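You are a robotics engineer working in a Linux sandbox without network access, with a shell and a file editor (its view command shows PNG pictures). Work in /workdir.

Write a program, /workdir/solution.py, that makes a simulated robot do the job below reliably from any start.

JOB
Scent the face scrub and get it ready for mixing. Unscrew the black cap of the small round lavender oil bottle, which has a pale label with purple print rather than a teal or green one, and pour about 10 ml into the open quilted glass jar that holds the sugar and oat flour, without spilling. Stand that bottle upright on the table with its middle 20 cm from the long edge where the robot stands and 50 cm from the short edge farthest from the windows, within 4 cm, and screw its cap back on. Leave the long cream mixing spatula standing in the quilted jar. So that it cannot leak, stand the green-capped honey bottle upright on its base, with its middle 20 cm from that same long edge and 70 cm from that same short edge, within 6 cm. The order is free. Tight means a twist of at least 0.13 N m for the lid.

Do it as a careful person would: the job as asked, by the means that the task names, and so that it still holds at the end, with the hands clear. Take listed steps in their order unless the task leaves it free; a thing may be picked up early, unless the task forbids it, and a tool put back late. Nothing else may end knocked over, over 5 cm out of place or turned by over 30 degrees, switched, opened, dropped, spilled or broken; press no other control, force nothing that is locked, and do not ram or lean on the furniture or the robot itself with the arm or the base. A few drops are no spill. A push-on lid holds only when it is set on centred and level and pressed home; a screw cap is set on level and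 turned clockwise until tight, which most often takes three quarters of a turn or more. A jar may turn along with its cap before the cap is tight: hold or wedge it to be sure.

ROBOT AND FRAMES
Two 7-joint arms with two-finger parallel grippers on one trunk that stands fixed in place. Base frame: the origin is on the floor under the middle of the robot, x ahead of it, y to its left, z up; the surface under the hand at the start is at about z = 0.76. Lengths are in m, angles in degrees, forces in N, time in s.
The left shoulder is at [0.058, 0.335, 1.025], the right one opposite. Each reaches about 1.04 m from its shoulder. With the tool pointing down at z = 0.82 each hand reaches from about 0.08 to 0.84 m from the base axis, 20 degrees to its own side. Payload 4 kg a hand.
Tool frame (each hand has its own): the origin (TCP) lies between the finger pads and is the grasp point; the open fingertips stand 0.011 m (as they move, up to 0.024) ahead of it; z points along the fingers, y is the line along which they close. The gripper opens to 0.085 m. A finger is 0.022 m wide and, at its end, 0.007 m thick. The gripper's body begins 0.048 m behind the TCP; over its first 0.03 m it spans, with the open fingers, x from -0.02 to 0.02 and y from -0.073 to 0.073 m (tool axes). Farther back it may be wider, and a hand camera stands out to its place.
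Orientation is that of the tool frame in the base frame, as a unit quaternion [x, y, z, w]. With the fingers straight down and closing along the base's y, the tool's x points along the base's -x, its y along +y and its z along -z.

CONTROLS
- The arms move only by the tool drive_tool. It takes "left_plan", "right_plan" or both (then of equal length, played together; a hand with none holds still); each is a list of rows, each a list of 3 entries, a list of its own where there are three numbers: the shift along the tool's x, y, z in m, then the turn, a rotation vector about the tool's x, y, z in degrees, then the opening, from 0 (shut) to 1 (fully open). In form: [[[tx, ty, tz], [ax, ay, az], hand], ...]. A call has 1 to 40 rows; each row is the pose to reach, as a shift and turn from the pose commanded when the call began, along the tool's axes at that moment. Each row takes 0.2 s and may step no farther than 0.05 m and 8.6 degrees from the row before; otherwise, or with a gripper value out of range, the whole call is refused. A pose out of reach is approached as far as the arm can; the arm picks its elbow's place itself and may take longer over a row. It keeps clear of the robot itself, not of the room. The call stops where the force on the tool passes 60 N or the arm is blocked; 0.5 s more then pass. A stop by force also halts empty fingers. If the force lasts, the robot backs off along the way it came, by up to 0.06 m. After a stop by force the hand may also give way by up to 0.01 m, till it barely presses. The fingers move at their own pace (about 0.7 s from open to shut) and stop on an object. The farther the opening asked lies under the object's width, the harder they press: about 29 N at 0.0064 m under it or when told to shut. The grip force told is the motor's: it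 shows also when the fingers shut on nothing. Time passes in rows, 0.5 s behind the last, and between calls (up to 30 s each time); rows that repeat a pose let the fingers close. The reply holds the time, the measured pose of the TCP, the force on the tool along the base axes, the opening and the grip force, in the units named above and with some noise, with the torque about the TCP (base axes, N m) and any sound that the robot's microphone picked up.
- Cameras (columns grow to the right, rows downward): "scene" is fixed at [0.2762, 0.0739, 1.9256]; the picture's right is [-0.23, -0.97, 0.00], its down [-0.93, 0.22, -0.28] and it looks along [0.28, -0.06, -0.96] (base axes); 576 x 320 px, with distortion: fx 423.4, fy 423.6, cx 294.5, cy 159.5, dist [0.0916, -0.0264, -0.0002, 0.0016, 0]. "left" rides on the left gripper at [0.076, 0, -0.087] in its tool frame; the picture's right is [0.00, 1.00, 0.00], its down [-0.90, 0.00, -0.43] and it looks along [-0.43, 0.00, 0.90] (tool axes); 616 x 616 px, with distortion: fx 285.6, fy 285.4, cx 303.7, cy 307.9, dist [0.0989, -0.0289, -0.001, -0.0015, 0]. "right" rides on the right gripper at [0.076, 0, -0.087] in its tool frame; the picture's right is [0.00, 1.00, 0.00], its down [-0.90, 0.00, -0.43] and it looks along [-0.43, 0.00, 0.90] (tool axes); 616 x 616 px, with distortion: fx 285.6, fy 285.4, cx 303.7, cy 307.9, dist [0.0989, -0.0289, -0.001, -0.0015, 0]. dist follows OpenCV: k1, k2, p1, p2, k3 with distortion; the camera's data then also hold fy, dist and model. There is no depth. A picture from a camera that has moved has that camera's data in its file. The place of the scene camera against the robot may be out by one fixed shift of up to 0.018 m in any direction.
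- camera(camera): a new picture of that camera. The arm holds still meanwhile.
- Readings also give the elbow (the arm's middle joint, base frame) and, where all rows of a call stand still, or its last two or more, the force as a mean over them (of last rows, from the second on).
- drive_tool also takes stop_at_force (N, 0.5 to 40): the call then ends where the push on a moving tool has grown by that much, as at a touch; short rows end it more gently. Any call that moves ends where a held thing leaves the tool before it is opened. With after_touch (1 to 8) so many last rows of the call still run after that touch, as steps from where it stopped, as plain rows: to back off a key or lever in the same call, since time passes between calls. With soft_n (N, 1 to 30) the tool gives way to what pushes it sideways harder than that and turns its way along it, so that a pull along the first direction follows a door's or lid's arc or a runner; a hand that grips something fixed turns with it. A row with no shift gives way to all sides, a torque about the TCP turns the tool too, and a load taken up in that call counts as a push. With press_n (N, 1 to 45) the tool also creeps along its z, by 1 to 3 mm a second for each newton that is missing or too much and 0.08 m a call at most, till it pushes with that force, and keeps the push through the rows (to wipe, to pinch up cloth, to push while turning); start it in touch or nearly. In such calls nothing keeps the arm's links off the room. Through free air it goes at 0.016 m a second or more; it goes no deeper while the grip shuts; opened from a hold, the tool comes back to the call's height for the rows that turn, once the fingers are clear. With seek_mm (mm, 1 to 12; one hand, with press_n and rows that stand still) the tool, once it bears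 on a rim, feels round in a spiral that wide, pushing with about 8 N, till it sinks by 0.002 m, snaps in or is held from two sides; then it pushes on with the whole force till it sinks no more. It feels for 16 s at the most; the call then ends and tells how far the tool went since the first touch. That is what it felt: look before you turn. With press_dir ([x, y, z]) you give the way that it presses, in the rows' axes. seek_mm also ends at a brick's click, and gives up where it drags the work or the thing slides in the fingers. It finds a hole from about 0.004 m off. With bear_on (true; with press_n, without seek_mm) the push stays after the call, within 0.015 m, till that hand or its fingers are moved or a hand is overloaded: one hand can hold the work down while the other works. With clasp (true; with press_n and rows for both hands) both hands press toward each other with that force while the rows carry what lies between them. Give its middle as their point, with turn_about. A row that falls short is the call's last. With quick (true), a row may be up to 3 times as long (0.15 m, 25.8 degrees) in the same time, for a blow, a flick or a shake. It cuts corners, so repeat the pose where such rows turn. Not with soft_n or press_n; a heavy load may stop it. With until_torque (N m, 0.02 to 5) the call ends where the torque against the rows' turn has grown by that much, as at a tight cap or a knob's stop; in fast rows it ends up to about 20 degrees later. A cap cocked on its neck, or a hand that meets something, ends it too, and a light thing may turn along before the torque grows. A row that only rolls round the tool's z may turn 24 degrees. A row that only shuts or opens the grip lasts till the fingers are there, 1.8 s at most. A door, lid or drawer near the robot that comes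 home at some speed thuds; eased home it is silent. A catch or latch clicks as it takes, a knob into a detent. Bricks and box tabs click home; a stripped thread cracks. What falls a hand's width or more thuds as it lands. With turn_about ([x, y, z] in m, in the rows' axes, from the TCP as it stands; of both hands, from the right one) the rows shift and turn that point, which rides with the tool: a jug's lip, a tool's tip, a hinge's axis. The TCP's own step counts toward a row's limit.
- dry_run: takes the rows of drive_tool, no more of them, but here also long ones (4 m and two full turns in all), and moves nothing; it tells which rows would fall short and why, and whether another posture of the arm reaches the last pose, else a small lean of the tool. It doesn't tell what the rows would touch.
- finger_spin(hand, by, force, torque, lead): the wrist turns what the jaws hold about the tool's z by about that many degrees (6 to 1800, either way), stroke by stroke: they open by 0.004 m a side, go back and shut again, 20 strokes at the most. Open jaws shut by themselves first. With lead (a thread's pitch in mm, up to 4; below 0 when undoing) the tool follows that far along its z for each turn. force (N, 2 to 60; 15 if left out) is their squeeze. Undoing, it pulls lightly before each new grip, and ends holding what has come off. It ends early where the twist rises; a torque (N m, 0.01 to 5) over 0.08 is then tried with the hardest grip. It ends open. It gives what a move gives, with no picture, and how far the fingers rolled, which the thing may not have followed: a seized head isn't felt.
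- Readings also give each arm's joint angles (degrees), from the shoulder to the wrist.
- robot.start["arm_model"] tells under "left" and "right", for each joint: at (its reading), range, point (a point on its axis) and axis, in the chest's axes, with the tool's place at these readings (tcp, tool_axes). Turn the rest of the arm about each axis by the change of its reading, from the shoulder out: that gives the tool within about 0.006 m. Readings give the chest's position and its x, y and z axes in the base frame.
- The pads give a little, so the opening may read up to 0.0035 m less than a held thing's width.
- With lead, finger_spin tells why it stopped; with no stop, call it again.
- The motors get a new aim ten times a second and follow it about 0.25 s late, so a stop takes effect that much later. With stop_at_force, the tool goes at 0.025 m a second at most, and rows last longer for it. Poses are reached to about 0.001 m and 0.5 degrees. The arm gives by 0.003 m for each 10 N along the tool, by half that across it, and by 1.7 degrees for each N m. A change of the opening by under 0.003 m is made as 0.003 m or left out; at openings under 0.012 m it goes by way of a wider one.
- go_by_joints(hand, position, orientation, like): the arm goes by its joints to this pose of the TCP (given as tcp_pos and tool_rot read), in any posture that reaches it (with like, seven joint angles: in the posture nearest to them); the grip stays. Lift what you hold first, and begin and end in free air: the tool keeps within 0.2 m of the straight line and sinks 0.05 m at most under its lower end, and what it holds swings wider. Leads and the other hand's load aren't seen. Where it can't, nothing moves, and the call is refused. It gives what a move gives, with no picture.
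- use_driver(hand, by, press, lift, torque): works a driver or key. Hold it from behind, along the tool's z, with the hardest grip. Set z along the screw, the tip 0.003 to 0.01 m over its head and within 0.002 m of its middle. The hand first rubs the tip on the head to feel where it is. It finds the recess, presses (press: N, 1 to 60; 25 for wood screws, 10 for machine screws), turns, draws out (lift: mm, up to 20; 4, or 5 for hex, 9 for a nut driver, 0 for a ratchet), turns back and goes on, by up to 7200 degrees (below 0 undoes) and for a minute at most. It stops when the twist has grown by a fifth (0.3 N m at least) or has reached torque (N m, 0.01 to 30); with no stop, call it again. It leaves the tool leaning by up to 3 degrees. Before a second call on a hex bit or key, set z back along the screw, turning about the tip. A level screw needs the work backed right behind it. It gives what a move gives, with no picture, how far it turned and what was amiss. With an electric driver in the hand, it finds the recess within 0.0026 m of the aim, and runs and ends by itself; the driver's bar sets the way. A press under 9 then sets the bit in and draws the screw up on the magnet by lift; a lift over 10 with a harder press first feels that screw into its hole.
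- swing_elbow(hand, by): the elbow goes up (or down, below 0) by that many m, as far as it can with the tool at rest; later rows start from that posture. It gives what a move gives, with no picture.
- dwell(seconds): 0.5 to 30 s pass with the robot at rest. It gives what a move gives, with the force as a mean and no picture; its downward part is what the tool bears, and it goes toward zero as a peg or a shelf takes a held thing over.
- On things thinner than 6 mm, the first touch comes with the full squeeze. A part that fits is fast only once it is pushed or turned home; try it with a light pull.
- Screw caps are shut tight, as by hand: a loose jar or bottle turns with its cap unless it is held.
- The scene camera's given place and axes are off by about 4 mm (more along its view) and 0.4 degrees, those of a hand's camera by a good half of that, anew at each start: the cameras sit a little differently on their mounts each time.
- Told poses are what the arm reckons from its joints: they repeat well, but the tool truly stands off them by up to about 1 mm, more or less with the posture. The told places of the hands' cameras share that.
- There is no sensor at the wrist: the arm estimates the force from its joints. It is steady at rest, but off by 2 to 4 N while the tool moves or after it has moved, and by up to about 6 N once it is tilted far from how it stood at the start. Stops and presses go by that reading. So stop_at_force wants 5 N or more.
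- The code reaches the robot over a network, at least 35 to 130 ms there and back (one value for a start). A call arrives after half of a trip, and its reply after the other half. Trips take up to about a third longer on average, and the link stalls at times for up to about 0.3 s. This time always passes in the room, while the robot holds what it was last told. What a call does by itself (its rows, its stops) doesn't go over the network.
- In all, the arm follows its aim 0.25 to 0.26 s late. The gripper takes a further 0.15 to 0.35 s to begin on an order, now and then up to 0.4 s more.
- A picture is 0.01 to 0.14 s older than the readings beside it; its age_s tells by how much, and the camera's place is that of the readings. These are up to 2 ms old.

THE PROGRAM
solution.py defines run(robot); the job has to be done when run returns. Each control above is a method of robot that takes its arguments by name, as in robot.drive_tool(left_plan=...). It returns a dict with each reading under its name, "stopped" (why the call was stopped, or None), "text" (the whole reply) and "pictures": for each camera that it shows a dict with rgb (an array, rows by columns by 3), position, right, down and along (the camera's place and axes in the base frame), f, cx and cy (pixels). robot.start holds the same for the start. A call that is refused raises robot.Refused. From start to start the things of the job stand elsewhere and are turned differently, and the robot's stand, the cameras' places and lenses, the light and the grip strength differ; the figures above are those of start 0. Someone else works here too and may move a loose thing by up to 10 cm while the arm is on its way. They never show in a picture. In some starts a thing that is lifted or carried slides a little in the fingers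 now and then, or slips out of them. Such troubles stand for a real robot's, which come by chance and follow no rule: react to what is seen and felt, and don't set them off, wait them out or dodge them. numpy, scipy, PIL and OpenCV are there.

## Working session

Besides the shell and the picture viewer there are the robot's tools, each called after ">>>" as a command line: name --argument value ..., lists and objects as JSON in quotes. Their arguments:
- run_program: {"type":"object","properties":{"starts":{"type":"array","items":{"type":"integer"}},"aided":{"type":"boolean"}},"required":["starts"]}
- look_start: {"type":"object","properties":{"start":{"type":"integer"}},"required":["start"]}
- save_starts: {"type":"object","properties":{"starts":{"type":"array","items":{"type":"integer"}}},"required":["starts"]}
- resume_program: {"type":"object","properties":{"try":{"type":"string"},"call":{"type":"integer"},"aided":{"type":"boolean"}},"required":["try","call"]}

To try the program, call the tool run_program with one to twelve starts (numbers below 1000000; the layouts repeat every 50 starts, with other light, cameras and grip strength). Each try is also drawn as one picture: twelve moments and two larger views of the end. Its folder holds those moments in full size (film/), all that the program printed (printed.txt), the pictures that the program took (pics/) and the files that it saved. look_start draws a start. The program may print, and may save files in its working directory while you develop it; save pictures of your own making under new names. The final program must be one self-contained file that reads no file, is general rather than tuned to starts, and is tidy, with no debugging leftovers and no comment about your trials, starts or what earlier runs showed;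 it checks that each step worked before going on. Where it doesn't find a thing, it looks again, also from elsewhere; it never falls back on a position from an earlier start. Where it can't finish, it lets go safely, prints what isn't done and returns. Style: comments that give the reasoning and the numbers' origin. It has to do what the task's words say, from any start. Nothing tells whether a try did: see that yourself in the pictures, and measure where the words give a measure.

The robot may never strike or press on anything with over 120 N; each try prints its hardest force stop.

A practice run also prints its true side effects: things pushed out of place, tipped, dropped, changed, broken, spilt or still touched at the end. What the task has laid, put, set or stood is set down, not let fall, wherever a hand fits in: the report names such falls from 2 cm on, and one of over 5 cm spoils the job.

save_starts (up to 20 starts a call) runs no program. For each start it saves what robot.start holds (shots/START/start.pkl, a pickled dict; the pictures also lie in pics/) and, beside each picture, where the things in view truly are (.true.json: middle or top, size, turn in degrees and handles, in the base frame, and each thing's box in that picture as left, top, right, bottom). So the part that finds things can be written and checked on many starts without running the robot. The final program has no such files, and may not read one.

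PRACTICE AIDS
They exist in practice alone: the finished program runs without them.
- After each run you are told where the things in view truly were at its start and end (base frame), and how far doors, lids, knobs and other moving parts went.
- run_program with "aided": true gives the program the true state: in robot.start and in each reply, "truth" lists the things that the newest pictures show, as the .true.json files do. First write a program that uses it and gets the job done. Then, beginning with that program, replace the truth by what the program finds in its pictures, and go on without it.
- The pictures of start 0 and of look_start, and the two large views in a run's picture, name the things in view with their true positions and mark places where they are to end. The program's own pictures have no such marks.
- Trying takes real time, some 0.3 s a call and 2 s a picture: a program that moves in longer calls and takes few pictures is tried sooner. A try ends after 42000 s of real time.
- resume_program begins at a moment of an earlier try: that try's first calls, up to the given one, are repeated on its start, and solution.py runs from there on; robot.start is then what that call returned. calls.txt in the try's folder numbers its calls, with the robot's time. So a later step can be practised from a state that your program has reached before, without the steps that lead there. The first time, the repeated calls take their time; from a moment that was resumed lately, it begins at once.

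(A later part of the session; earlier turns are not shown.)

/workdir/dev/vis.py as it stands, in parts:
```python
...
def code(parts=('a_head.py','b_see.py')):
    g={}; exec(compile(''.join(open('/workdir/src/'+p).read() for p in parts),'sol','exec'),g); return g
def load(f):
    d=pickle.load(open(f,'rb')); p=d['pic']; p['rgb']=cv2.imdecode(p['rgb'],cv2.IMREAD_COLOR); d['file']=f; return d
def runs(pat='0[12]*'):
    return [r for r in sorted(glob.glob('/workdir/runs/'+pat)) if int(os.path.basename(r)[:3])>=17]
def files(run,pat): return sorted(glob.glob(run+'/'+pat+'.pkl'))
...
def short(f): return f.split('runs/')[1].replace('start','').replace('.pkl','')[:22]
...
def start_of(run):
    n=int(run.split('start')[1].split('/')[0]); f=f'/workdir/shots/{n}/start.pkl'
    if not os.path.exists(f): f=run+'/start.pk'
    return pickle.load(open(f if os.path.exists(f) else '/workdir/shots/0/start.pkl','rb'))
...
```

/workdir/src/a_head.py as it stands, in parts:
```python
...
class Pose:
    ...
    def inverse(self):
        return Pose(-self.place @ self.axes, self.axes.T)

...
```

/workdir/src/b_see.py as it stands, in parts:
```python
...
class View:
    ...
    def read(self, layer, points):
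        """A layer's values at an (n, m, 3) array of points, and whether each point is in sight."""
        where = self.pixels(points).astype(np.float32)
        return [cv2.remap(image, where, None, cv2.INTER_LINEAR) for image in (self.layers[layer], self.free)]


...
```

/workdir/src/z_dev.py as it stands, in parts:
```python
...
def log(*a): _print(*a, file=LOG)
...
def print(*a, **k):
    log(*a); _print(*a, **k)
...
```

>>> run_program --starts '[11,86,67,56,57,58,62,63,64,65,68,69]' --aided true

```text
start 11: the program ran to its end; ended at 376 s after 184 calls; force stops 0; side effects: none; picture: runs/025_start11/film.png
truly, at the start (base frame, m): lavender oil bottle middle [0.735, 0.265, 0.8], turned -80.0 degrees; quilted glass jar middle [0.846, -0.165, 0.811], turned 131.0 degrees; mixing spatula middle [0.826, -0.334, 0.762], turned 79.0 degrees; honey bottle middle [0.716, -0.009, 0.788], turned -66.0 degrees; vanilla cap middle [0.66, 0.195, 0.858], turned -78.0 degrees; vanilla extract bottle middle [0.66, 0.195, 0.811], turned -78.0 degrees; lid middle [0.7, 0.335, 0.834], turned -105.0 degrees; lid middle [0.735, 0.265, 0.834], turned -80.0 degrees
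truly, at the end (base frame, m): lavender oil bottle middle [0.505, 0.151, 0.8], turned -95.0 degrees; quilted glass jar middle [0.846, -0.165, 0.811], turned 131.0 degrees; white table top [0.7, -0.05, 0.76], turned -90.0 degrees; mixing spatula middle [0.849, -0.165, 0.857], turned -179.0 degrees; honey bottle middle [0.506, -0.048, 0.849], turned -2.0 degrees; lid middle [0.615, 0.575, 0.834], turned -70.0 degrees; gift jar lid middle [0.655, 0.45, 0.811], turned -90.0 degrees; lid middle [0.505, 0.151, 0.835], turned 175.0 degrees; lid middle [0.7, 0.335, 0.834], turned -105.0 degrees; eucalyptus oil bottle middle [0.615, 0.575, 0.8], turned -70.0 degrees; small gift jar middle [0.655, 0.45, 0.788], turned -90.0 degrees; vanilla cap middle [0.66, 0.195, 0.858], turned -78.0 degrees; honey flip lid middle [0.506, -0.049, 0.947], turned to -0.0 degrees (shut 0.0, open 165.0); honey cap middle [0.506, -0.048, 0.934], turned -2.0 degrees; tea tree oil bottle middle [0.7, 0.335, 0.8], turned -105.0 degrees; small measuring spoon middle [0.691, -0.449, 0.765], turned -2.0 degrees
truly, parts that move: honey flip lid turns from 0 (shut) to 165 (open) degrees: 0 at the start, 0 to 0 on the way, -0 at the end; kitchen scale tare button slides from 0 (shut) to 2 (open) mm: -0 at the start, -0 to -0 on the way, -0 at the end

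start 86: the program ran to its end; ended at 458 s after 219 calls; force stops 0; side effects: none; picture: runs/025_start86/film.png
truly, at the start (base frame, m): lavender oil bottle middle [0.785, 0.315, 0.8], turned -80.0 degrees; quilted glass jar middle [0.775, -0.266, 0.811], turned 154.0 degrees; mixing spatula middle [0.931, -0.192, 0.762], turned -27.0 degrees; honey bottle middle [0.766, 0.041, 0.788], turned -66.0 degrees
truly, at the end (base frame, m): lavender oil bottle middle [0.55, 0.199, 0.8], turned -98.0 degrees; quilted glass jar middle [0.775, -0.266, 0.811], turned 154.0 degrees; white table top [0.75, 0.0, 0.76], turned -90.0 degrees; mixing spatula middle [0.78, -0.271, 0.856], turned 119.0 degrees; honey bottle middle [0.548, -0.001, 0.849], turned 0.0 degrees; lid middle [0.55, 0.199, 0.835], turned 173.0 degrees; gift jar lid middle [0.705, 0.5, 0.811], turned -90.0 degrees; lid middle [0.665, 0.625, 0.834], turned -70.0 degrees; vanilla cap middle [0.71, 0.245, 0.858], turned -78.0 degrees; lid middle [0.75, 0.385, 0.834], turned -105.0 degrees; small gift jar middle [0.705, 0.5, 0.788], turned -90.0 degrees; kitchen scale tare button middle [0.639, -0.63, 0.779], slid to -0.0 (shut 0.0, open 0.002); eucalyptus oil bottle middle [0.665, 0.625, 0.8], turned -70.0 degrees
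truly, parts that move: honey flip lid turns from 0 (shut) to 165 (open) degrees: 0 at the start, 0 to 0 on the way, -0 at the end; kitchen scale tare button slides from 0 (shut) to 2 (open) mm: -0 at the start, -0 to -0 on the way, -0 at the end

start 67: the program ran to its end; ended at 406 s after 184 calls; force stops 0; side effects: none; picture: runs/025_start67/film.png
truly, at the start (base frame, m): lavender oil bottle middle [0.685, 0.365, 0.8], turned -80.0 degrees; quilted glass jar middle [0.829, 0.083, 0.811], turned -25.0 degrees; mixing spatula middle [0.84, -0.133, 0.762], turned -134.0 degrees; honey bottle middle [0.666, 0.091, 0.788], turned -66.0 degrees; lid middle [0.565, 0.675, 0.834], turned -70.0 degrees
truly, at the end (base frame, m): lavender oil bottle middle [0.454, 0.249, 0.8], turned -96.0 degrees; quilted glass jar middle [0.829, 0.083, 0.811], turned -26.0 degrees; white table top [0.65, 0.05, 0.76], turned -90.0 degrees; mixing spatula middle [0.83, 0.085, 0.855], turned -15.0 degrees; honey bottle middle [0.457, 0.05, 0.849], turned 9.0 degrees; lid middle [0.454, 0.249, 0.834], turned 170.0 degrees; vanilla cap middle [0.61, 0.295, 0.858], turned -78.0 degrees; lid middle [0.65, 0.435, 0.834], turned -105.0 degrees; gift jar lid middle [0.605, 0.55, 0.811], turned -90.0 degrees; vanilla extract bottle middle [0.61, 0.295, 0.811], turned -78.0 degrees; kitchen scale tare button middle [0.539, -0.58, 0.779], slid to -0.0 (shut 0.0, open 0.002); tea tree oil bottle middle [0.65, 0.435, 0.8], turned -105.0 degrees; small gift jar middle [0.605, 0.55, 0.788], turned -90.0 degrees; kitchen scale middle [0.625, -0.525, 0.769], turned -90.0 degrees; honey flip lid middle [0.457, 0.049, 0.947], turned to -0.0 degrees (shut 0.0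, open 165.0); honey cap middle [0.457, 0.05, 0.934], turned 9.0 degrees
truly, parts that move: kitchen scale tare button slides from 0 (shut) to 2 (open) mm: -0 at the start, -0 to -0 on the way, -0 at the end; honey flip lid turns from 0 (shut) to 165 (open) degrees: 0 at the start, 0 to 0 on the way, -0 at the end

start 56: the program ran to its end; ended at 444 s after 223 calls; force stops 0; side effects: none; picture: runs/025_start56/film.png
truly, at the start (base frame, m): lavender oil bottle middle [0.735, 0.315, 0.8], turned -80.0 degrees; quilted glass jar middle [0.858, -0.116, 0.811], turned -134.0 degrees; mixing spatula middle [0.581, -0.247, 0.762], turned 107.0 degrees; honey bottle middle [0.716, 0.041, 0.788], turned -66.0 degrees
truly, at the end (base frame, m): lavender oil bottle middle [0.505, 0.201, 0.8], turned -97.0 degrees; quilted glass jar middle [0.858, -0.116, 0.811], turned -134.0 degrees; white table top [0.7, 0.0, 0.76], turned -90.0 degrees; mixing spatula middle [0.858, -0.119, 0.856], turned -142.0 degrees; honey bottle middle [0.507, 0.002, 0.849], turned 2.0 degrees; lid middle [0.505, 0.201, 0.835], turned 171.0 degrees; gift jar lid middle [0.655, 0.5, 0.811], turned -90.0 degrees; vanilla cap middle [0.66, 0.245, 0.858], turned -78.0 degrees; lid middle [0.7, 0.385, 0.834], turned -105.0 degrees; lid middle [0.615, 0.625, 0.834], turned -70.0 degrees; small gift jar middle [0.655, 0.5, 0.788], turned -90.0 degrees; tea tree oil bottle middle [0.7, 0.385, 0.8], turned -105.0 degrees; eucalyptus oil bottle middle [0.615, 0.625, 0.8], turned -70.0 degrees; kitchen scale tare button middle [0.589, -0.63, 0.779], slid to -0.0 (shut 0.0, open 0.002); vanilla extract bottle middle [0.66, 0.245, 0.811], turned -78.0 degrees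; small measuring spoon middle [0.691, -0.399, 0.765], turned -2.0 degrees
truly, parts that move: honey flip lid turns from 0 (shut) to 165 (open) degrees: 0 at the start, 0 to 0 on the way, -0 at the end; kitchen scale tare button slides from 0 (shut) to 2 (open) mm: -0 at the start, -0 to -0 on the way, -0 at the end
Trying to stand the spatula in the jar: the spatula could not be brought over the jar where that stands now.
Trying to stand the spatula in the jar: the spatula slipped out of the fingers.

start 57: the program ran to its end; ended at 341 s after 161 calls; force stops 0; side effects: none; picture: runs/025_start57/film.png
truly, at the start (base frame, m): lavender oil bottle middle [0.685, 0.265, 0.8], turned -80.0 degrees; quilted glass jar middle [0.834, -0.019, 0.811], turned 37.0 degrees; mixing spatula middle [0.508, -0.346, 0.762], turned -127.0 degrees; honey bottle middle [0.666, -0.009, 0.788], turned -66.0 degrees
truly, at the end (base frame, m): lavender oil bottle middle [0.457, 0.153, 0.8], turned -96.0 degrees; quilted glass jar middle [0.834, -0.019, 0.811], turned 38.0 degrees; white table top [0.65, -0.05, 0.76], turned -90.0 degrees; mixing spatula middle [0.836, -0.02, 0.855], turned -87.0 degrees; honey bottle middle [0.456, -0.047, 0.849], turned 1.0 degrees; lid middle [0.565, 0.575, 0.834], turned -70.0 degrees; gift jar lid middle [0.605, 0.45, 0.811], turned -90.0 degrees; lid middle [0.65, 0.335, 0.834], turned -105.0 degrees; small gift jar middle [0.605, 0.45, 0.788], turned -90.0 degrees; eucalyptus oil bottle middle [0.565, 0.575, 0.8], turned -70.0 degrees; lid middle [0.457, 0.153, 0.835], turned 176.0 degrees; vanilla cap middle [0.61, 0.195, 0.858], turned -78.0 degrees; tea tree oil bottle middle [0.65, 0.335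, 0.8], turned -105.0 degrees; small measuring spoon middle [0.641, -0.449, 0.765], turned -2.0 degrees; honey flip lid middle [0.456, -0.048, 0.947], turned to -0.0 degrees (shut 0.0, open 165.0); honey cap middle [0.456, -0.047, 0.934], turned 1.0 degrees
truly, parts that move: honey flip lid turns from 0 (shut) to 165 (open) degrees: 0 at the start, 0 to 0 on the way, -0 at the end

start 58: the program ran to its end; ended at 401 s after 182 calls; force stops 0; side effects: none; picture: runs/025_start58/film.png
truly, at the start (base frame, m): lavender oil bottle middle [0.785, 0.365, 0.8], turned -80.0 degrees; quilted glass jar middle [0.982, 0.108, 0.811], turned -16.0 degrees; mixing spatula middle [0.539, -0.36, 0.762], turned -39.0 degrees; honey bottle middle [0.766, 0.091, 0.788], turned -66.0 degrees; vanilla cap middle [0.71, 0.295, 0.858], turned -78.0 degrees; vanilla extract bottle middle [0.71, 0.295, 0.811], turned -78.0 degrees; lid middle [0.75, 0.435, 0.834], turned -105.0 degrees; large measuring spoon middle [0.765, -0.092, 0.769], turned 20.0 degrees; lid middle [0.785, 0.365, 0.834], turned -80.0 degrees; gift jar lid middle [0.705, 0.55, 0.811], turned -90.0 degrees
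truly, at the end (base frame, m): lavender oil bottle middle [0.552, 0.249, 0.8], turned -98.0 degrees; quilted glass jar middle [0.982, 0.107, 0.811], turned -15.0 degrees; white table top [0.75, 0.05, 0.76], turned -90.0 degrees; mixing spatula middle [0.991, 0.109, 0.857], turned 174.0 degrees; honey bottle middle [0.551, 0.05, 0.849], turned 3.0 degrees; lid middle [0.552, 0.249, 0.834], turned 171.0 degrees; vanilla cap middle [0.71, 0.295, 0.858], turned -78.0 degrees; kitchen scale tare button middle [0.639, -0.58, 0.779], slid to -0.0 (shut 0.0, open 0.002); honey flip lid middle [0.551, 0.049, 0.947], turned to -0.0 degrees (shut 0.0, open 165.0); lid middle [0.75, 0.435, 0.834], turned -105.0 degrees; gift jar lid middle [0.705, 0.55, 0.811], turned -90.0 degrees; honey cap middle [0.551, 0.05, 0.934], turned 3.0 degrees; vanilla extract bottle middle [0.71, 0.295, 0.811], turned -78.0 degrees; lid middle [0.665, 0.675, 0.834], turned -70.0 degrees; small gift jar middle [0.705, 0.55, 0.788], turned -90.0 degrees
truly, parts that move: kitchen scale tare button slides from 0 (shut) to 2 (open) mm: -0 at the start, -0 to -0 on the way, -0 at the end; honey flip lid turns from 0 (shut) to 165 (open) degrees: 0 at the start, 0 to 0 on the way, -0 at the end
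Trying to stand the spatula in the jar: the spatula slipped out of the fingers.

start 62: the program ran to its end; ended at 403 s after 172 calls; force stops 0; side effects: none; picture: runs/025_start62/film.png
truly, at the start (base frame, m): lavender oil bottle middle [0.685, 0.315, 0.8], turned -80.0 degrees; quilted glass jar middle [0.866, -0.188, 0.811], turned 175.0 degrees; mixing spatula middle [0.497, -0.247, 0.762], turned -173.0 degrees; honey bottle middle [0.666, 0.041, 0.788], turned -66.0 degrees; vanilla cap middle [0.61, 0.245, 0.858], turned -78.0 degrees; vanilla extract bottle middle [0.61, 0.245, 0.811], turned -78.0 degrees; large measuring spoon middle [0.665, -0.142, 0.769], turned 20.0 degrees; lid middle [0.65, 0.385, 0.834], turned -105.0 degrees; lid middle [0.685, 0.315, 0.834], turned -80.0 degrees
truly, at the end (base frame, m): lavender oil bottle middle [0.448, 0.201, 0.8], turned -98.0 degrees; quilted glass jar middle [0.866, -0.188, 0.811], turned 175.0 degrees; white table top [0.65, 0.0, 0.76], turned -90.0 degrees; mixing spatula middle [0.872, -0.185, 0.855], turned -155.0 degrees; honey bottle middle [0.449, 0.001, 0.849], turned 6.0 degrees; lid middle [0.448, 0.201, 0.835], turned 172.0 degrees; gift jar lid middle [0.605, 0.5, 0.811], turned -90.0 degrees; lid middle [0.65, 0.385, 0.834], turned -105.0 degrees; vanilla cap middle [0.61, 0.245, 0.858], turned -78.0 degrees; lid middle [0.565, 0.625, 0.834], turned -70.0 degrees; small gift jar middle [0.605, 0.5, 0.788], turned -90.0 degrees; tea tree oil bottle middle [0.65, 0.385, 0.8], turned -105.0 degrees; vanilla extract bottle middle [0.61, 0.245, 0.811], turned -78.0 degrees; eucalyptus oil bottle middle [0.565, 0.625, 0.8], turned -70.0 degrees; kitchen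 scale tare button middle [0.539, -0.63, 0.779], slid to -0.0 (shut 0.0, open 0.002); small measuring spoon middle [0.641, -0.399, 0.765], turned -2.0 degrees
truly, parts that move: honey flip lid turns from 0 (shut) to 165 (open) degrees: 0 at the start, 0 to 0 on the way, -0 at the end; kitchen scale tare button slides from 0 (shut) to 2 (open) mm: -0 at the start, -0 to -0 on the way, -0 at the end

start 63: the program ran to its end; ended at 368 s after 166 calls; force stops 0; side effects: none; picture: runs/025_start63/film.png
truly, at the start (base frame, m): lavender oil bottle middle [0.735, 0.365, 0.8], turned -80.0 degrees; quilted glass jar middle [0.921, 0.077, 0.811], turned 38.0 degrees; white table top [0.7, 0.05, 0.76], turned -90.0 degrees; mixing spatula middle [0.468, -0.261, 0.762], turned 119.0 degrees; honey bottle middle [0.716, 0.091, 0.788], turned -66.0 degrees
truly, at the end (base frame, m): lavender oil bottle middle [0.504, 0.248, 0.8], turned -101.0 degrees; quilted glass jar middle [0.921, 0.077, 0.811], turned 38.0 degrees; white table top [0.7, 0.05, 0.76], turned -90.0 degrees; mixing spatula middle [0.916, 0.076, 0.856], turned 18.0 degrees; honey bottle middle [0.504, 0.049, 0.849], turned 6.0 degrees; lid middle [0.504, 0.248, 0.834], turned 167.0 degrees; vanilla cap middle [0.66, 0.295, 0.858], turned -78.0 degrees; lid middle [0.7, 0.435, 0.834], turned -105.0 degrees; kitchen scale tare button middle [0.589, -0.58, 0.779], slid to -0.0 (shut 0.0, open 0.002); vanilla extract bottle middle [0.66, 0.295, 0.811], turned -78.0 degrees; honey flip lid middle [0.504, 0.048, 0.947], turned to -0.0 degrees (shut 0.0, open 165.0); honey cap middle [0.504, 0.049, 0.934], turned 6.0 degrees; tea tree oil bottle middle [0.7, 0.435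, 0.8], turned -105.0 degrees; small gift jar middle [0.655, 0.55, 0.788], turned -90.0 degrees; kitchen scale middle [0.675, -0.525, 0.769], turned -90.0 degrees; small measuring spoon middle [0.691, -0.349, 0.765], turned -2.0 degrees
truly, parts that move: honey flip lid turns from 0 (shut) to 165 (open) degrees: 0 at the start, 0 to 0 on the way, -0 at the end; kitchen scale tare button slides from 0 (shut) to 2 (open) mm: -0 at the start, -0 to -0 on the way, -0 at the end

start 64: the program ran to its end; ended at 354 s after 159 calls; force stops 0; side effects: none; picture: runs/025_start64/film.png
truly, at the start (base frame, m): lavender oil bottle middle [0.735, 0.315, 0.8], turned -80.0 degrees; quilted glass jar middle [0.872, -0.101, 0.811], turned 85.0 degrees; mixing spatula middle [0.592, -0.297, 0.762], turned -105.0 degrees; honey bottle middle [0.716, 0.041, 0.788], turned -66.0 degrees; lid middle [0.615, 0.625, 0.834], turned -70.0 degrees
truly, at the end (base frame, m): lavender oil bottle middle [0.497, 0.198, 0.8], turned -108.0 degrees; quilted glass jar middle [0.872, -0.101, 0.811], turned 85.0 degrees; white table top [0.7, 0.0, 0.76], turned -90.0 degrees; mixing spatula middle [0.865, -0.103, 0.856], turned 17.0 degrees; honey bottle middle [0.495, 0.0, 0.849], turned 2.0 degrees; lid middle [0.497, 0.198, 0.834], turned 162.0 degrees; gift jar lid middle [0.655, 0.5, 0.811], turned -90.0 degrees; vanilla cap middle [0.66, 0.245, 0.858], turned -78.0 degrees; lid middle [0.7, 0.385, 0.834], turned -105.0 degrees; lid middle [0.615, 0.625, 0.834], turned -70.0 degrees; small gift jar middle [0.655, 0.5, 0.788], turned -90.0 degrees; tea tree oil bottle middle [0.7, 0.385, 0.8], turned -105.0 degrees; kitchen scale tare button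 middle [0.589, -0.63, 0.779], slid to -0.0 (shut 0.0, open 0.002); vanilla extract bottle middle [0.66, 0.245, 0.811], turned -78.0 degrees; small measuring spoon middle [0.691, -0.399, 0.765], turned -2.0 degrees; kitchen scale middle [0.675, -0.575, 0.769], turned -90.0 degrees
truly, parts that move: honey flip lid turns from 0 (shut) to 165 (open) degrees: 0 at the start, 0 to 0 on the way, -0 at the end; kitchen scale tare button slides from 0 (shut) to 2 (open) mm: -0 at the start, -0 to -0 on the way, -0 at the end

start 65: the program ran to its end; ended at 381 s after 164 calls; force stops 0; side effects: none; picture: runs/025_start65/film.png
truly, at the start (base frame, m): lavender oil bottle middle [0.735, 0.365, 0.8], turned -80.0 degrees; quilted glass jar middle [0.907, 0.101, 0.811], turned -173.0 degrees; white table top [0.7, 0.05, 0.76], turned -90.0 degrees; mixing spatula middle [0.575, -0.056, 0.762], turned 97.0 degrees; honey bottle middle [0.716, 0.091, 0.788], turned -66.0 degrees; vanilla cap middle [0.66, 0.295, 0.858], turned -78.0 degrees; vanilla extract bottle middle [0.66, 0.295, 0.811], turned -78.0 degrees; lid middle [0.7, 0.435, 0.834], turned -105.0 degrees; lid middle [0.735, 0.365, 0.834], turned -80.0 degrees; gift jar lid middle [0.655, 0.55, 0.811], turned -90.0 degrees
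truly, at the end (base frame, m): lavender oil bottle middle [0.5, 0.25, 0.8], turned -96.0 degrees; quilted glass jar middle [0.907, 0.101, 0.811], turned -173.0 degrees; white table top [0.7, 0.05, 0.76], turned -90.0 degrees; mixing spatula middle [0.912, 0.103, 0.857], turned 156.0 degrees; honey bottle middle [0.495, 0.068, 0.849], turned 7.0 degrees; lid middle [0.5, 0.25, 0.834], turned 170.0 degrees; vanilla cap middle [0.66, 0.295, 0.858], turned -78.0 degrees; lid middle [0.7, 0.435, 0.834], turned -105.0 degrees; gift jar lid middle [0.655, 0.55, 0.811], turned -90.0 degrees; honey flip lid middle [0.495, 0.067, 0.947], turned to -0.0 degrees (shut 0.0, open 165.0); honey cap middle [0.495, 0.068, 0.934], turned 7.0 degrees; kitchen scale tare button middle [0.589, -0.58, 0.779], slid to -0.0 (shut 0.0, open 0.002); vanilla extract bottle middle [0.66, 0.295, 0.811], turned -78.0 degrees; lid middle [0.615, 0.675, 0.834], turned -70.0 degrees; tea tree oil bottle middle [0.7, 0.435, 0.8], turned -105.0 degrees; small gift jar middle [0.655, 0.55, 0.788], turned -90.0 degrees
truly, parts that move: honey flip lid turns from 0 (shut) to 165 (open) degrees: 0 at the start, 0 to 0 on the way, -0 at the end; kitchen scale tare button slides from 0 (shut) to 2 (open) mm: -0 at the start, -0 to -0 on the way, -0 at the end

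start 68: the program ran to its end; ended at 359 s after 158 calls; force stops 0; side effects: none; picture: runs/025_start68/film.png
truly, at the start (base frame, m): lavender oil bottle middle [0.735, 0.365, 0.8], turned -80.0 degrees; quilted glass jar middle [0.892, -0.084, 0.811], turned -117.0 degrees; white table top [0.7, 0.05, 0.76], turned -90.0 degrees; mixing spatula middle [0.511, -0.294, 0.762], turned -95.0 degrees; honey bottle middle [0.716, 0.091, 0.788], turned -66.0 degrees
truly, at the end (base frame, m): lavender oil bottle middle [0.502, 0.246, 0.8], turned -97.0 degrees; quilted glass jar middle [0.892, -0.084, 0.811], turned -116.0 degrees; white table top [0.7, 0.05, 0.76], turned -90.0 degrees; mixing spatula middle [0.895, -0.087, 0.856], turned 74.0 degrees; honey bottle middle [0.505, 0.046, 0.849], turned 6.0 degrees; lid middle [0.502, 0.246, 0.835], turned 171.0 degrees; vanilla cap middle [0.66, 0.295, 0.858], turned -78.0 degrees; lid middle [0.7, 0.435, 0.834], turned -105.0 degrees; kitchen scale tare button middle [0.589, -0.58, 0.779], slid to -0.0 (shut 0.0, open 0.002); vanilla extract bottle middle [0.66, 0.295, 0.811], turned -78.0 degrees; lid middle [0.615, 0.675, 0.834], turned -70.0 degrees; tea tree oil bottle middle [0.7, 0.435, 0.8], turned -105.0 degrees; honey flip lid middle [0.505, 0.045, 0.947], turned to -0.0 degrees (shut 0.0, open 165.0); small gift jar middle [0.655, 0.55, 0.788], turned -90.0 degrees; honey cap middle [0.505, 0.046, 0.934], turned 6.0 degrees; kitchen scale middle [0.675, -0.525, 0.769], turned -90.0 degrees
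truly, parts that move: honey flip lid turns from 0 (shut) to 165 (open) degrees: 0 at the start, 0 to 0 on the way, -0 at the end; kitchen scale tare button slides from 0 (shut) to 2 (open) mm: -0 at the start, -0 to -0 on the way, -0 at the end

start 69: the program ran to its end; ended at 471 s after 229 calls; force stops 0; side effects: none; picture: runs/025_start69/film.png
truly, at the start (base frame, m): lavender oil bottle middle [0.735, 0.315, 0.8], turned -80.0 degrees; quilted glass jar middle [0.863, -0.178, 0.811], turned 108.0 degrees; mixing spatula middle [0.494, -0.097, 0.762], turned -43.0 degrees; honey bottle middle [0.716, 0.041, 0.788], turned -66.0 degrees; lid middle [0.615, 0.625, 0.834], turned -70.0 degrees
truly, at the end (base frame, m): lavender oil bottle middle [0.502, 0.201, 0.8], turned -98.0 degrees; quilted glass jar middle [0.863, -0.178, 0.811], turned 109.0 degrees; white table top [0.7, 0.0, 0.76], turned -90.0 degrees; mixing spatula middle [0.486, -0.089, 0.762], turned -43.0 degrees; honey bottle middle [0.503, 0.004, 0.849], turned 2.0 degrees; lid middle [0.502, 0.201, 0.835], turned 173.0 degrees; gift jar lid middle [0.655, 0.5, 0.811], turned -90.0 degrees; vanilla cap middle [0.66, 0.245, 0.858], turned -78.0 degrees; lid middle [0.7, 0.385, 0.834], turned -105.0 degrees; lid middle [0.615, 0.625, 0.834], turned -70.0 degrees; small gift jar middle [0.655, 0.5, 0.788], turned -90.0 degrees; tea tree oil bottle middle [0.7, 0.385, 0.8], turned -105.0 degrees; eucalyptus oil bottle middle [0.615, 0.625, 0.8], turned -70.0 degrees; kitchen scale tare button middle [0.589, -0.63, 0.779], slid to -0.0 (shut 0.0, open 0.002); vanilla extract bottle middle [0.66, 0.245, 0.811], turned -78.0 degrees; small measuring spoon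 middle [0.691, -0.399, 0.765], turned -2.0 degrees
truly, parts that move: honey flip lid turns from 0 (shut) to 165 (open) degrees: 0 at the start, 0 to 0 on the way, -0 at the end; kitchen scale tare button slides from 0 (shut) to 2 (open) mm: -0 at the start, -0 to -0 on the way, -0 at the end
Trying to stand the spatula in the jar: the spatula slipped out of the fingers.
Trying to stand the spatula in the jar: the spatula could not be brought over the jar where that stands now.
Trying to stand the spatula in the jar: the spatula could not be brought over the jar where that stands now.
Not done: stand the spatula in the jar.
```

```bash
cd /workdir && N=22 python dev/rep.py 025 | cut -c1-190
```

```text
025_start11 ml 25.3 14.9 spin -371 264
025_start56 ml 25.4 14.9 spin -371 265
      #24 held oil [-5, 1, 13] +1° w0.0232
      #111 pinched_looks [45, 0, -24] a[0.0, -7.9, -0.0] err[-5, 0, -7] t90
      #114 held spatula [4, -1, 7] +7° w0.0132
      #114 >> Trying to stand the spatula in the jar: the spatula could not be brought over the jar where that stands now.
      #137 heard: thud | stopped in row 12 (right hand): the held thing left the tool; the commanded pose is now the measured one
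      #139 held spatula [70, 9, 196] +0° w0.0000
      #140 >> Trying to stand the spatula in the jar: the spatula slipped out of the fingers.
025_start57 ml 25.4 15.5 spin -371 264
025_start58 ml 25.3 15.6 spin -371 249
      #91 stopped in row 5 (right hand): the held thing left the tool; the commanded pose is now the measured one
      #93 held spatula [51, -2, 121] +0° w0.0000
      #94 >> Trying to stand the spatula in the jar: the spatula slipped out of the fingers.
025_start62 ml 25.3 15.5 spin -371 264
      #37 held_looks [17, 0, -10] a[-0.0, 0.7, -0.0] err[-4, 1, 4] t0
      #40 held_looks [17, 0, -11] a[-0.0, 0.9, -0.0] err[-4, 1, 5] t0
      #43 held_looks [18, 0, -11] a[-0.0, 2.5, -0.0] err[-4, 1, 6] t45
      #46 held_looks [18, 0, -11] a[-0.0, 2.0, -0.0] err[-3, 1, 6] t56
      #53 held_looks [17, 0, -10] a[-0.0, 0.6, -0.0] err[-4, 1, 4] t0
      #54 held_looks [17, 0, -10] a[-0.0, 1.0, -0.0] err[-4, 1, 4] t0
      #59 held_looks [18, 0, -11] a[-0.0, 0.1, -0.0] err[-4, 1, 5] t1
      #64 held_looks [18, 0, -10] a[-0.0, -1.3, -0.0] err[-4, 1, 5] t3
025_start63 ml 25.5 16.1 spin -371 264
      #24 held oil [-1, 1, 16] +0° w0.0231
025_start64 ml 25.4 15.8 spin -371 249
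      #41 held_looks [19, 0, -5] a[0.0, 2.8, 0.0] err[-4, 0, 1] t44
      #107 pinched_looks [57, 0, -25] a[-0.0, -14.9, -0.0] err[-8, 0, 1] t90
025_start65 ml 25.4 15.6 spin -371 249
      #52 held_looks [22, 0, -1] a[-0.0, 6.3, -0.0] err[-2, 0, 0] t4
      #143 held honey [4, 0, 8] -4° w0.0729
      #149 held honey [-4, 0, 9] +7° w0.0729
025_start67 ml 25.3 15.3 spin -371 264
      #10 spatula n4 NONE
      #12 spatula n5 NONE
025_start68 ml 25.4 15.2 spin -371 264
025_start69 ml 25.2 14.5 spin -371 264
      #96 stopped in row 4 (right hand): the held thing left the tool; the commanded pose is now the measured one
      #98 held spatula [26, 0, 88] +0° w0.0000
      #99 >> Trying to stand the spatula in the jar: the spatula slipped out of the fingers.
      #132 pinched_looks [59, 0, -33] a[0.0, -7.6, -0.0] err[-12, 0, 3] t90
      #135 held spatula [14, 0, -4] +7° w0.0132
      #135 >> Trying to stand the spatula in the jar: the spatula could not be brought over the jar where that stands now.
      #174 pinched_looks [69, 0, -27] a[-0.0, -16.3, -0.0] err[-16, 0, 7] t90
      #177 held spatula [16, 0, -8] +1° w0.0132
      #177 >> Trying to stand the spatula in the jar: the spatula could not be brought over the jar where that stands now.
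      #229 >> Not done: stand the spatula in the jar.
025_start86 ml 25.4 15.3 spin -371 265
      #169 honey n1 NONE
      #176 honey n1 NONE
      #184 honey n1 NONE
```

```bash
cd /workdir && python - <<'E'
import re
for s,a,b in((56,98,115),(69,122,135),(69,168,177)):
    on=False
    for l in open(f'runs/025_start{s}/log.txt'):
        m=re.match(r'#(\d+)',l)
        if m: on=a<=int(m[1])<=b
        if on: print(re.sub(r'lav\[.*?t\d+ |hon\[.*','',l.rstrip())[:200])
    print()
E
```

```text
#98 pic 030_check_hold_r qui[0.858,-0.116,0.811] y-134 t0 mix[0.494,-0.218,0.976] y-165 t0 
    HELD spatula [-1, 1, 1] tilt 0 nominal 90 w0.0132
#99 t249 drive r move<carry<shift_spatula<work p[0.6592, -0.1731, 1.0398] w0.0132 F[0.5, 3.5, 2.1] q[24, 26, 13, 129, 6, -50, -8]
#100 pic 031_check_hold_r qui[0.858,-0.116,0.811] y-134 t0 mix[0.684,-0.166,0.991] y-6 t90 
    HELD spatula [2, 0, 2] tilt 90 nominal 0 w0.0132
#101 t251 drive r move<carry<shift_spatula<work p[0.8346, -0.1248, 1.0325] w0.0132 F[-3.9, 2.1, 2.2] q[22, 42, 12, 94, 8, -31, -14]
#102 pic 032_check_hold_r qui[0.858,-0.116,0.811] y-134 t0 mix[0.859,-0.118,0.987] y-10 t90 
    HELD spatula [5, 0, 0] tilt 90 nominal 0 w0.0132
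#103 t255 drive l move<travel<try_to_go<look_from p[0.7166, -0.0406, 1.0185] w0.0473 F[-1.4, 1.9, -1.2] q[28, 40, -2, 63, 2, 42, -1]
#104 pic 033_look_from_l qui[0.858,-0.116,0.811] y-134 t0 mix[0.858,-0.118,0.987] y-8 t90 
#105 pic 034_aim_blade_r qui[0.858,-0.116,0.811] y-134 t0 mix[0.858,-0.118,0.987] y-8 t90 
#106 pic 035_aim_blade_l qui[0.858,-0.116,0.811] y-134 t0 mix[0.858,-0.118,0.987] y-8 t90 
    FIT_IN_HAND pinched_looks [49, 0, -26] a[-0.0, -14.6, 0.0] err[-3, 1, 3] t90 0.5s
#107 pic 036_aim_blade_l qui[0.858,-0.116,0.811] y-134 t0 mix[0.858,-0.118,0.987] y-8 t90 
    FIND jar n1 [0.863, -0.117, 0.76] up1 err[5, -1, -1] 0.2s
#108 t260 drive r move<lower_into_jar<shift_spatula<work p[0.8337, -0.1243, 0.9557] w0.0132 F[1.5, 3.4, 4.0] q[22, 50, 12, 96, 6, -40, -14]
#109 pic 037_check_hold_r qui[0.858,-0.116,0.811] y-134 t0 mix[0.858,-0.117,0.91] y84 t90 
    HELD spatula [3, 0, -1] tilt 90 nominal 1 w0.0132
#110 pic 038_aim_blade_r qui[0.858,-0.116,0.811] y-134 t0 mix[0.858,-0.117,0.911] y80 t90 
#111 pic 039_aim_blade_l qui[0.858,-0.116,0.811] y-134 t0 mix[0.858,-0.117,0.911] y79 t90 
    FIT_IN_HAND pinched_looks [45, 0, -24] a[0.0, -7.9, -0.0] err[-5, 0, -7] t90 0.5s
#112 pic 040_aim_blade_l qui[0.858,-0.116,0.811] y-134 t0 mix[0.858,-0.117,0.91] y81 t90 
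    FIND jar n1 [0.862, -0.117, 0.76] up1 err[4, -1, -1] 0.2s
#113 t262 drive r move<carry<lower_into_jar<shift_spatula p[0.833, -0.1244, 1.029] w0.0132 F[0.1, 3.7, 1.1] q[22, 42, 11, 94, 8, -31, -14]
#114 pic 041_check_hold_r qui[0.858,-0.116,0.811] y-134 t0 mix[0.857,-0.117,0.983] y84 t90 
    HELD spatula [4, -1, 7] tilt 90 nominal 7 w0.0132
Trying to stand the spatula in the jar: the spatula could not be brought over the jar where that stands now.
#115 t270 drive r move<put_back<let_go<work p[0.5938, -0.291, 0.9186] w0.0132 F[-0.5, 1.1, 0.5] q[-4, 41, 0, 72, -14, 74, -59]

#122 t290 drive r move<carry<shift_spatula<work p[0.8393, -0.1816, 1.0318] w0.0132 F[-0.1, 0.4, 0.0] q[6, 42, -7, 95, -3, -32, 7]
#123 pic 036_check_hold_r qui[0.863,-0.178,0.811] y108 t0 mix[0.863,-0.177,0.981] y-30 t90 
    HELD spatula [0, 0, 1] tilt 90 nominal 0 w0.0132
#124 t295 drive l move<travel<try_to_go<look_from p[0.7257, -0.0925, 1.0186] w0.0473 F[-0.6, -1.2, 0.1] q[31, 46, -4, 53, 4, 46, -2]
#125 pic 037_look_from_l qui[0.863,-0.178,0.811] y108 t0 mix[0.863,-0.177,0.981] y-23 t90 
#126 pic 038_aim_blade_r qui[0.863,-0.178,0.811] y108 t0 mix[0.863,-0.177,0.981] y-23 t90 
#127 pic 039_aim_blade_l qui[0.863,-0.178,0.811] y108 t0 mix[0.863,-0.177,0.981] y-23 t90 
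    FIT_IN_HAND pinched_looks [54, 0, -27] a[-0.0, -15.0, -0.0] err[-2, 0, 3] t90 0.4s
#128 pic 040_aim_blade_l qui[0.863,-0.178,0.811] y108 t0 mix[0.863,-0.177,0.981] y-23 t90 
    FIND jar n1 [0.864, -0.177, 0.76] up1 err[1, 1, -1] 0.2s
#129 t300 drive r move<lower_into_jar<shift_spatula<work p[0.8395, -0.182, 0.9558] w0.0132 F[0.7, 1.2, 2.4] q[6, 50, -7, 97, -1, -42, 6]
#130 pic 041_check_hold_r qui[0.863,-0.178,0.811] y108 t0 mix[0.864,-0.177,0.905] y47 t90 
    HELD spatula [2, 0, -2] tilt 90 nominal 0 w0.0132
#131 pic 042_aim_blade_r qui[0.863,-0.178,0.811] y108 t0 mix[0.864,-0.177,0.905] y48 t90 
#132 pic 043_aim_blade_l qui[0.863,-0.178,0.811] y108 t0 mix[0.864,-0.177,0.905] y48 t90 
    FIT_IN_HAND pinched_looks [59, 0, -33] a[0.0, -7.6, -0.0] err[-12, 0, 3] t90 0.5s
#133 pic 044_aim_blade_l qui[0.863,-0.178,0.811] y108 t0 mix[0.864,-0.177,0.905] y47 t90 
    FIND jar n1 [0.864, -0.177, 0.76] up1 err[1, 1, -1] 0.2s
#134 t302 drive r move<carry<lower_into_jar<shift_spatula p[0.8398, -0.1822, 1.0451] w0.0132 F[1.3, 2.9, -0.3] q[6, 41, -7, 94, -3, -30, 6]
#135 pic 045_check_hold_r qui[0.863,-0.178,0.811] y108 t0 mix[0.864,-0.177,0.997] y54 t90 
    HELD spatula [14, 0, -4] tilt 90 nominal 7 w0.0132
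Trying to stand the spatula in the jar: the spatula could not be brought over the jar where that stands now.

#168 pic 057_aim_blade_r qui[0.863,-0.178,0.811] y108 t0 mix[0.865,-0.178,0.981] y-29 t90 
#169 pic 058_aim_blade_l qui[0.863,-0.178,0.811] y108 t0 mix[0.865,-0.178,0.981] y-29 t90 
    FIT_IN_HAND pinched_looks [53, 0, -25] a[-0.0, -15.4, -0.0] err[-1, 0, 1] t90 0.5s
#170 pic 059_aim_blade_l qui[0.863,-0.178,0.811] y108 t0 mix[0.865,-0.178,0.981] y-29 t90 
    FIND jar n1 [0.864, -0.177, 0.76] up1 err[1, 1, -1] 0.2s
#171 t372 drive r move<lower_into_jar<shift_spatula<work p[0.839, -0.182, 0.956] w0.0132 F[0.7, 2.0, 1.5] q[18, 50, 12, 97, 5, -42, -13]
#172 pic 060_check_hold_r qui[0.863,-0.178,0.811] y108 t0 mix[0.864,-0.177,0.905] y-29 t90 
    HELD spatula [2, 0, -1] tilt 90 nominal 1 w0.0132
#173 pic 061_aim_blade_r qui[0.863,-0.178,0.811] y108 t0 mix[0.864,-0.177,0.905] y-29 t90 
#174 pic 062_aim_blade_l qui[0.863,-0.178,0.811] y108 t0 mix[0.864,-0.177,0.905] y-28 t90 
    FIT_IN_HAND pinched_looks [69, 0, -27] a[-0.0, -16.3, -0.0] err[-16, 0, 7] t90 0.5s
#175 pic 063_aim_blade_l qui[0.863,-0.178,0.811] y108 t0 mix[0.864,-0.177,0.905] y-28 t90 
    FIND jar n1 [0.865, -0.177, 0.76] up1 err[2, 1, -1] 0.2s
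#176 t374 drive r move<carry<lower_into_jar<shift_spatula p[0.8397, -0.1814, 1.0495] w0.0132 F[1.3, 1.7, 0.4] q[18, 40, 12, 95, 7, -29, -13]
#177 pic 064_check_hold_r qui[0.863,-0.178,0.811] y108 t0 mix[0.864,-0.177,0.999] y-29 t90 
    HELD spatula [16, 0, -8] tilt 90 nominal 1 w0.0132
Trying to stand the spatula in the jar: the spatula could not be brought over the jar where that stands now.
```

```bash
cd /workdir && python - <<'E'
import re
for r,s,a,b in((25,56,128,139),(25,58,84,93),(25,69,89,98),(24,5,84,95)):
    on=False
    for l in open(f'runs/0{r}_start{s}/log.txt'):
        m=re.match(r'#(\d+)',l)
        if m: on=a<=int(m[1])<=b
        if on: print(re.sub(r'lav\[.*?t\d+ |hon\[.*|qui\[.*?t\d+ ','',l.rstrip())[:170])
    print()
E
```

```text
#128 pic 045_take_r mix[0.583,-0.252,0.762] y107 t0 
    FIND spatula n1 [0.583, -0.253, 0.762] up0 err[0, -1, 0] 0.2s
#129 t296 drive r move<take<shift_spatula<work p[0.6034, -0.3196, 0.8587] w0.0339 F[0.5, 1.8, 1.8] q[1, 46, 14, 76, -26, 68, -51]
#130 t300 drive r move<descend<take<shift_spatula p[0.5975, -0.3016, 0.7934] w0.0339 F[1.1, -0.6, 2.1] q[2, 50, 13, 80, -28, 60, -50]
#131 t302 drive r move<descend<take<shift_spatula p[0.598, -0.3015, 0.7846] w0.0339 F[-0.5, 0.7, 3.1] q[2, 51, 13, 80, -28, 59, -50] stopped in row 9 (right hand): the fo
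#132 t303 drive r move<descend<take<shift_spatula p[0.5984, -0.3011, 0.7863] w0.0339 F[1.4, -2.0, 1.0] q[2, 51, 13, 80, -28, 59, -50]
#133 pic 046_take_r mix[0.583,-0.252,0.762] y107 t0 
    IS_THERE ('spatula', True) 0.0s
#134 t304 drive r grip<take<shift_spatula<work p[0.5984, -0.3011, 0.7864] w0.0137 F[-0.1, -1.3, 1.6] q[2, 51, 13, 80, -28, 59, -50]
#135 t306 drive r move<carry<shift_spatula<work p[0.597, -0.3008, 0.9145] w0.0137 F[-0.3, 0.7, -1.0] q[3, 41, 15, 74, -24, 74, -56]
#136 pic 047_check_hold_r mix[0.582,-0.251,0.891] y107 t0 
    HELD spatula [-2, 0, 0] tilt 0 nominal 90 w0.0137
#137 t309 drive r move<carry<shift_spatula<work p[0.5493, -0.2123, 0.9927] w0.0000 F[0.9, 1.0, 1.3] q[12, 40, 0, 60, -1, 95, -5] heard: thud | stopped in row 12 (right ha
#138 t310 drive r grip<carry<shift_spatula<work p[0.5493, -0.2124, 0.9925] w0.0000 F[0.4, 0.6, 0.6] q[12, 40, 0, 60, -1, 95, -5]
#139 pic 048_check_hold_r mix[0.517,-0.225,0.762] y179 t0 
    HELD spatula [70, 9, 196] tilt 0 nominal 90 w0.0000

#84 pic 025_take_r mix[0.539,-0.36,0.762] y-39 t0 
    FIND spatula n1 [0.539, -0.359, 0.762] up0 err[0, 1, 0] 0.1s
#85 t240 drive r move<take<shift_spatula<work p[0.485, -0.3156, 0.858] w0.0343 F[0.7, 1.0, -0.3] q[-4, 27, -19, 117, 38, 34, 98]
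#86 t243 drive r move<descend<take<shift_spatula p[0.4986, -0.3269, 0.7943] w0.0343 F[-0.4, 0.4, 0.9] q[0, 35, -11, 119, 48, 24, 90]
#87 t246 drive r move<descend<take<shift_spatula p[0.4995, -0.3274, 0.7853] w0.0343 F[-1.0, 1.2, 1.4] q[0, 36, -10, 118, 49, 22, 89] stopped in row 10 (right hand): the f
#88 t247 drive r move<descend<take<shift_spatula p[0.4995, -0.3276, 0.7865] w0.0343 F[-0.8, 0.7, 0.4] q[0, 36, -10, 118, 48, 22, 89]
#89 pic 026_take_r mix[0.539,-0.36,0.762] y-39 t0 
    IS_THERE ('spatula', True) 0.0s
#90 t248 drive r grip<take<shift_spatula<work p[0.4995, -0.3275, 0.7867] w0.0132 F[-0.7, 0.9, 0.5] q[0, 36, -10, 118, 48, 22, 89]
#91 t250 drive r move<carry<shift_spatula<work p[0.4998, -0.3276, 0.9152] w0.0000 F[-0.3, 0.6, 0.2] q[-12, 22, -26, 110, 31, 44, 108] stopped in row 5 (right hand): the h
#92 t250 drive r grip<carry<shift_spatula<work p[0.4999, -0.3276, 0.9153] w0.0000 F[-0.6, 0.6, 0.2] q[-12, 22, -26, 110, 31, 44, 108]
#93 pic 027_check_hold_r mix[0.524,-0.349,0.762] y-40 t0 
    HELD spatula [51, -2, 121] tilt 0 nominal 90 w0.0000

#89 pic 025_take_r mix[0.494,-0.097,0.762] y-43 t0 
    FIND spatula n1 [0.493, -0.096, 0.762] up0 err[-1, 1, 0] 0.2s
#90 t240 drive r move<take<shift_spatula<work p[0.4427, -0.0489, 0.8584] w0.0340 F[1.4, -0.1, -0.4] q[35, 36, -17, 98, 32, 52, 67]
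#91 t243 drive r move<descend<take<shift_spatula p[0.4555, -0.0611, 0.7941] w0.0340 F[0.7, 1.1, -0.1] q[35, 42, -13, 101, 36, 43, 64]
#92 t245 drive r move<descend<take<shift_spatula p[0.4563, -0.0613, 0.7852] w0.0340 F[0.1, 1.1, 0.8] q[36, 43, -12, 101, 36, 42, 63] stopped in row 10 (right hand): the f
#93 t246 drive r move<descend<take<shift_spatula p[0.4564, -0.0613, 0.7872] w0.0340 F[0.3, 1.0, -0.4] q[36, 43, -12, 101, 36, 42, 64]
#94 pic 026_take_r mix[0.494,-0.097,0.762] y-43 t0 
    IS_THERE ('spatula', True) 0.0s
#95 t248 drive r grip<take<shift_spatula<work p[0.4565, -0.0613, 0.7872] w0.0132 F[0.4, 1.0, -0.6] q[36, 43, -12, 101, 36, 42, 64]
#96 t249 drive r move<carry<shift_spatula<work p[0.4561, -0.0618, 0.8775] w0.0000 F[0.0, 0.8, -1.7] q[32, 34, -17, 97, 31, 54, 71] stopped in row 4 (right hand): the held
#97 t250 drive r grip<carry<shift_spatula<work p[0.4562, -0.0619, 0.8775] w0.0000 F[-0.3, 0.4, -1.3] q[32, 34, -17, 97, 31, 54, 71]
#98 pic 027_check_hold_r mix[0.491,-0.095,0.762] y-43 t0 
    HELD spatula [26, 0, 88] tilt 0 nominal 90 w0.0000

#84 pic 025_take_r mix[0.638,-0.091,0.762] y-103 t0 
    FIND spatula n1 [0.639, -0.09, 0.762] up0 err[1, 1, 0] 0.3s
#85 t231 drive r move<take<shift_spatula<work p[0.6524, -0.0321, 0.8591] w0.0336 F[0.6, 0.5, -1.1] q[25, 65, -16, 32, 20, 89, 43]
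#86 t234 drive r move<descend<take<shift_spatula p[0.6497, -0.0436, 0.7929] w0.0336 F[1.3, -0.9, -2.2] q[24, 67, -16, 41, 21, 79, 41]
#87 t237 drive r move<descend<take<shift_spatula p[0.6492, -0.0435, 0.7846] w0.0336 F[-0.1, -0.4, -0.4] q[24, 68, -16, 42, 21, 78, 41] stopped in row 10 (right hand): the
#88 t238 drive r move<descend<take<shift_spatula p[0.6494, -0.0434, 0.787] w0.0336 F[1.0, -0.1, -1.0] q[24, 67, -16, 42, 20, 78, 41]
#89 pic 026_take_r mix[0.638,-0.091,0.762] y-103 t0 
    IS_THERE ('spatula', True) 0.0s
#90 t239 drive r grip<take<shift_spatula<work p[0.649, -0.0434, 0.7858] w0.0132 F[-0.7, -0.5, -0.9] q[24, 67, -16, 43, 21, 77, 40]
#91 t241 drive r move<carry<shift_spatula<work p[0.6496, -0.0423, 0.9137] w0.0132 F[1.0, -0.4, -1.4] q[26, 63, -16, 28, 20, 96, 45]
#92 pic 027_check_hold_r mix[0.639,-0.09,0.891] y-103 t1 
    HELD spatula [0, 0, 0] tilt 1 nominal 90 w0.0132
#93 t243 drive r move<carry<shift_spatula<work p[0.5473, -0.1544, 0.9913] w0.0000 F[0.5, 0.0, -1.5] q[15, 38, -10, 64, 6, 87, 1] heard: thud | stopped in row 9 (right han
#94 t244 drive r grip<carry<shift_spatula<work p[0.5472, -0.1545, 0.9912] w0.0000 F[-0.1, 0.5, -2.7] q[15, 38, -10, 64, 6, 87, 1]
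#95 pic 028_check_hold_r mix[0.538,-0.149,0.762] y-146 t0 
    HELD spatula [71, -9, 198] tilt 0 nominal 90 w0.0000
```

```bash
cd /workdir && grep -n "FIND\|FIT\|IS_TH" runs/025_start62/log.txt | head -14 | cut -c1-120; grep -B1 "honey n1 NONE" runs/025_start86/log.txt | grep pic | cut -c1-40; cat > t.py <<'E'
from dev.vis import *
g=code()
for run in runs('025*'):
    st=start_of(run); out=[]
    for f in files(run,'00[24]*'):
        d=load(f); a=g['Arm'](SimpleNamespace(start=st),d['camera']); a.read(d['read']); v=g['View'](d['pic'],a); v.free[:]=1
        s,tool=g['refine']([v],g['pad_looks'](a.width),v.tool,g['SHIFTS'],(0.004,0.002,0.001,0.0005))
        out.append('%s %.2f %s'%(d['camera'][0],s,((v.tool.inverse()*tool).place*1000).round(1)))
    print(short(run+'/'),*out)
E
python t.py
```

```text
9:    FIND_CORNER ([0.253, 0.702, 0.76], np.float64(-0.4)) 0.3s
10:    FIND honey n4 [0.668, 0.04, 0.788] up0 err[2, -1, 0] 3.1s
11:    FIND jar n4 [0.867, -0.189, 0.76] up1 err[1, -1, -1] 1.3s
12:    FIND oil n4 [0.686, 0.316, 0.76] up1 err[1, 1, 0] 0.7s
13:    FIND spatula n4 [0.496, -0.248, 0.762] up0 err[-1, -1, 0] 1.5s
20:    FIND oil n1 [0.688, 0.315, 0.76] up1 err[3, 0, 0] 0.2s
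24:    IS_THERE ('oil', True) 0.0s
34:    FIT_IN_HAND hanging_looks [83, 0, 8] a[-0.0, -97.5, -0.0] err[1, 1, 3] t0 0.1s
39:    FIT_IN_HAND hanging_looks [83, 0, 8] a[-0.0, -97.0, -0.0] err[1, -1, 3] t0 0.1s
50:    FIT_IN_HAND held_looks [17, 0, -10] a[-0.0, 0.7, -0.0] err[-4, 1, 4] t0 0.1s
54:    FIT_IN_HAND held_looks [17, 0, -11] a[-0.0, 0.9, -0.0] err[-4, 1, 5] t0 0.1s
59:    FIT_IN_HAND held_looks [18, 0, -11] a[-0.0, 2.5, -0.0] err[-4, 1, 6] t45 0.1s
61:    FIND jar n1 [0.868, -0.186, 0.76] up1 err[2, 2, -1] 0.1s
64:    FIT_IN_HAND held_looks [18, 0, -11] a[-0.0, 2.0, -0.0] err[-3, 1, 6] t56 0.1s
#169 pic 058_take_r lav[0.55,0.199,0.8] 
#176 pic 061_take_r lav[0.55,0.199,0.8] 
#184 pic 064_take_r lav[0.55,0.199,0.8] 
025_11/ r 0.30 [1.7 2.2 0.3] l 0.35 [-1.6  1.  -0.6]
025_56/ r 0.29 [-1.  -1.  -2.6] l 0.35 [-1.2 -0.6 -2.4]
025_57/ r 0.25 [-2.   0.4  1. ] l 0.31 [-0.2 -2.   1.2]
025_58/ r 0.30 [-2.4  0.6  3.4] l 0.35 [-0.4 -1.2 -3.4]
025_62/ r 0.18 [-4.  -0.2  4.3] l 0.35 [ 0.4 -0.6 -2.6]
025_63/ r 0.30 [ 1.1 -1.6 -1.2] l 0.34 [-1.2 -1.6 -0.4]
025_64/ r 0.32 [-3.2  1.8  5.6] l 0.34 [-0.8 -0.  -3.4]
025_65/ r 0.30 [-2.4 -0.6  4.2] l 0.29 [-3.6 -0.4  5.8]
025_67/ r 0.27 [-1.6  1.  -2.4] l 0.31 [-0.4 -1.2  0.4]
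025_68/ r 0.32 [ 1.6 -1.  -1.2] l 0.33 [-0.9 -0.  -2.1]
025_69/ r 0.32 [ 1.1  2.4 -2.1] l 0.35 [ 2.1 -0.6 -2.5]
025_86/ r 0.30 [-2.4 -1.2  3.2] l 0.28 [-0.6 -1.2  1.2]
```

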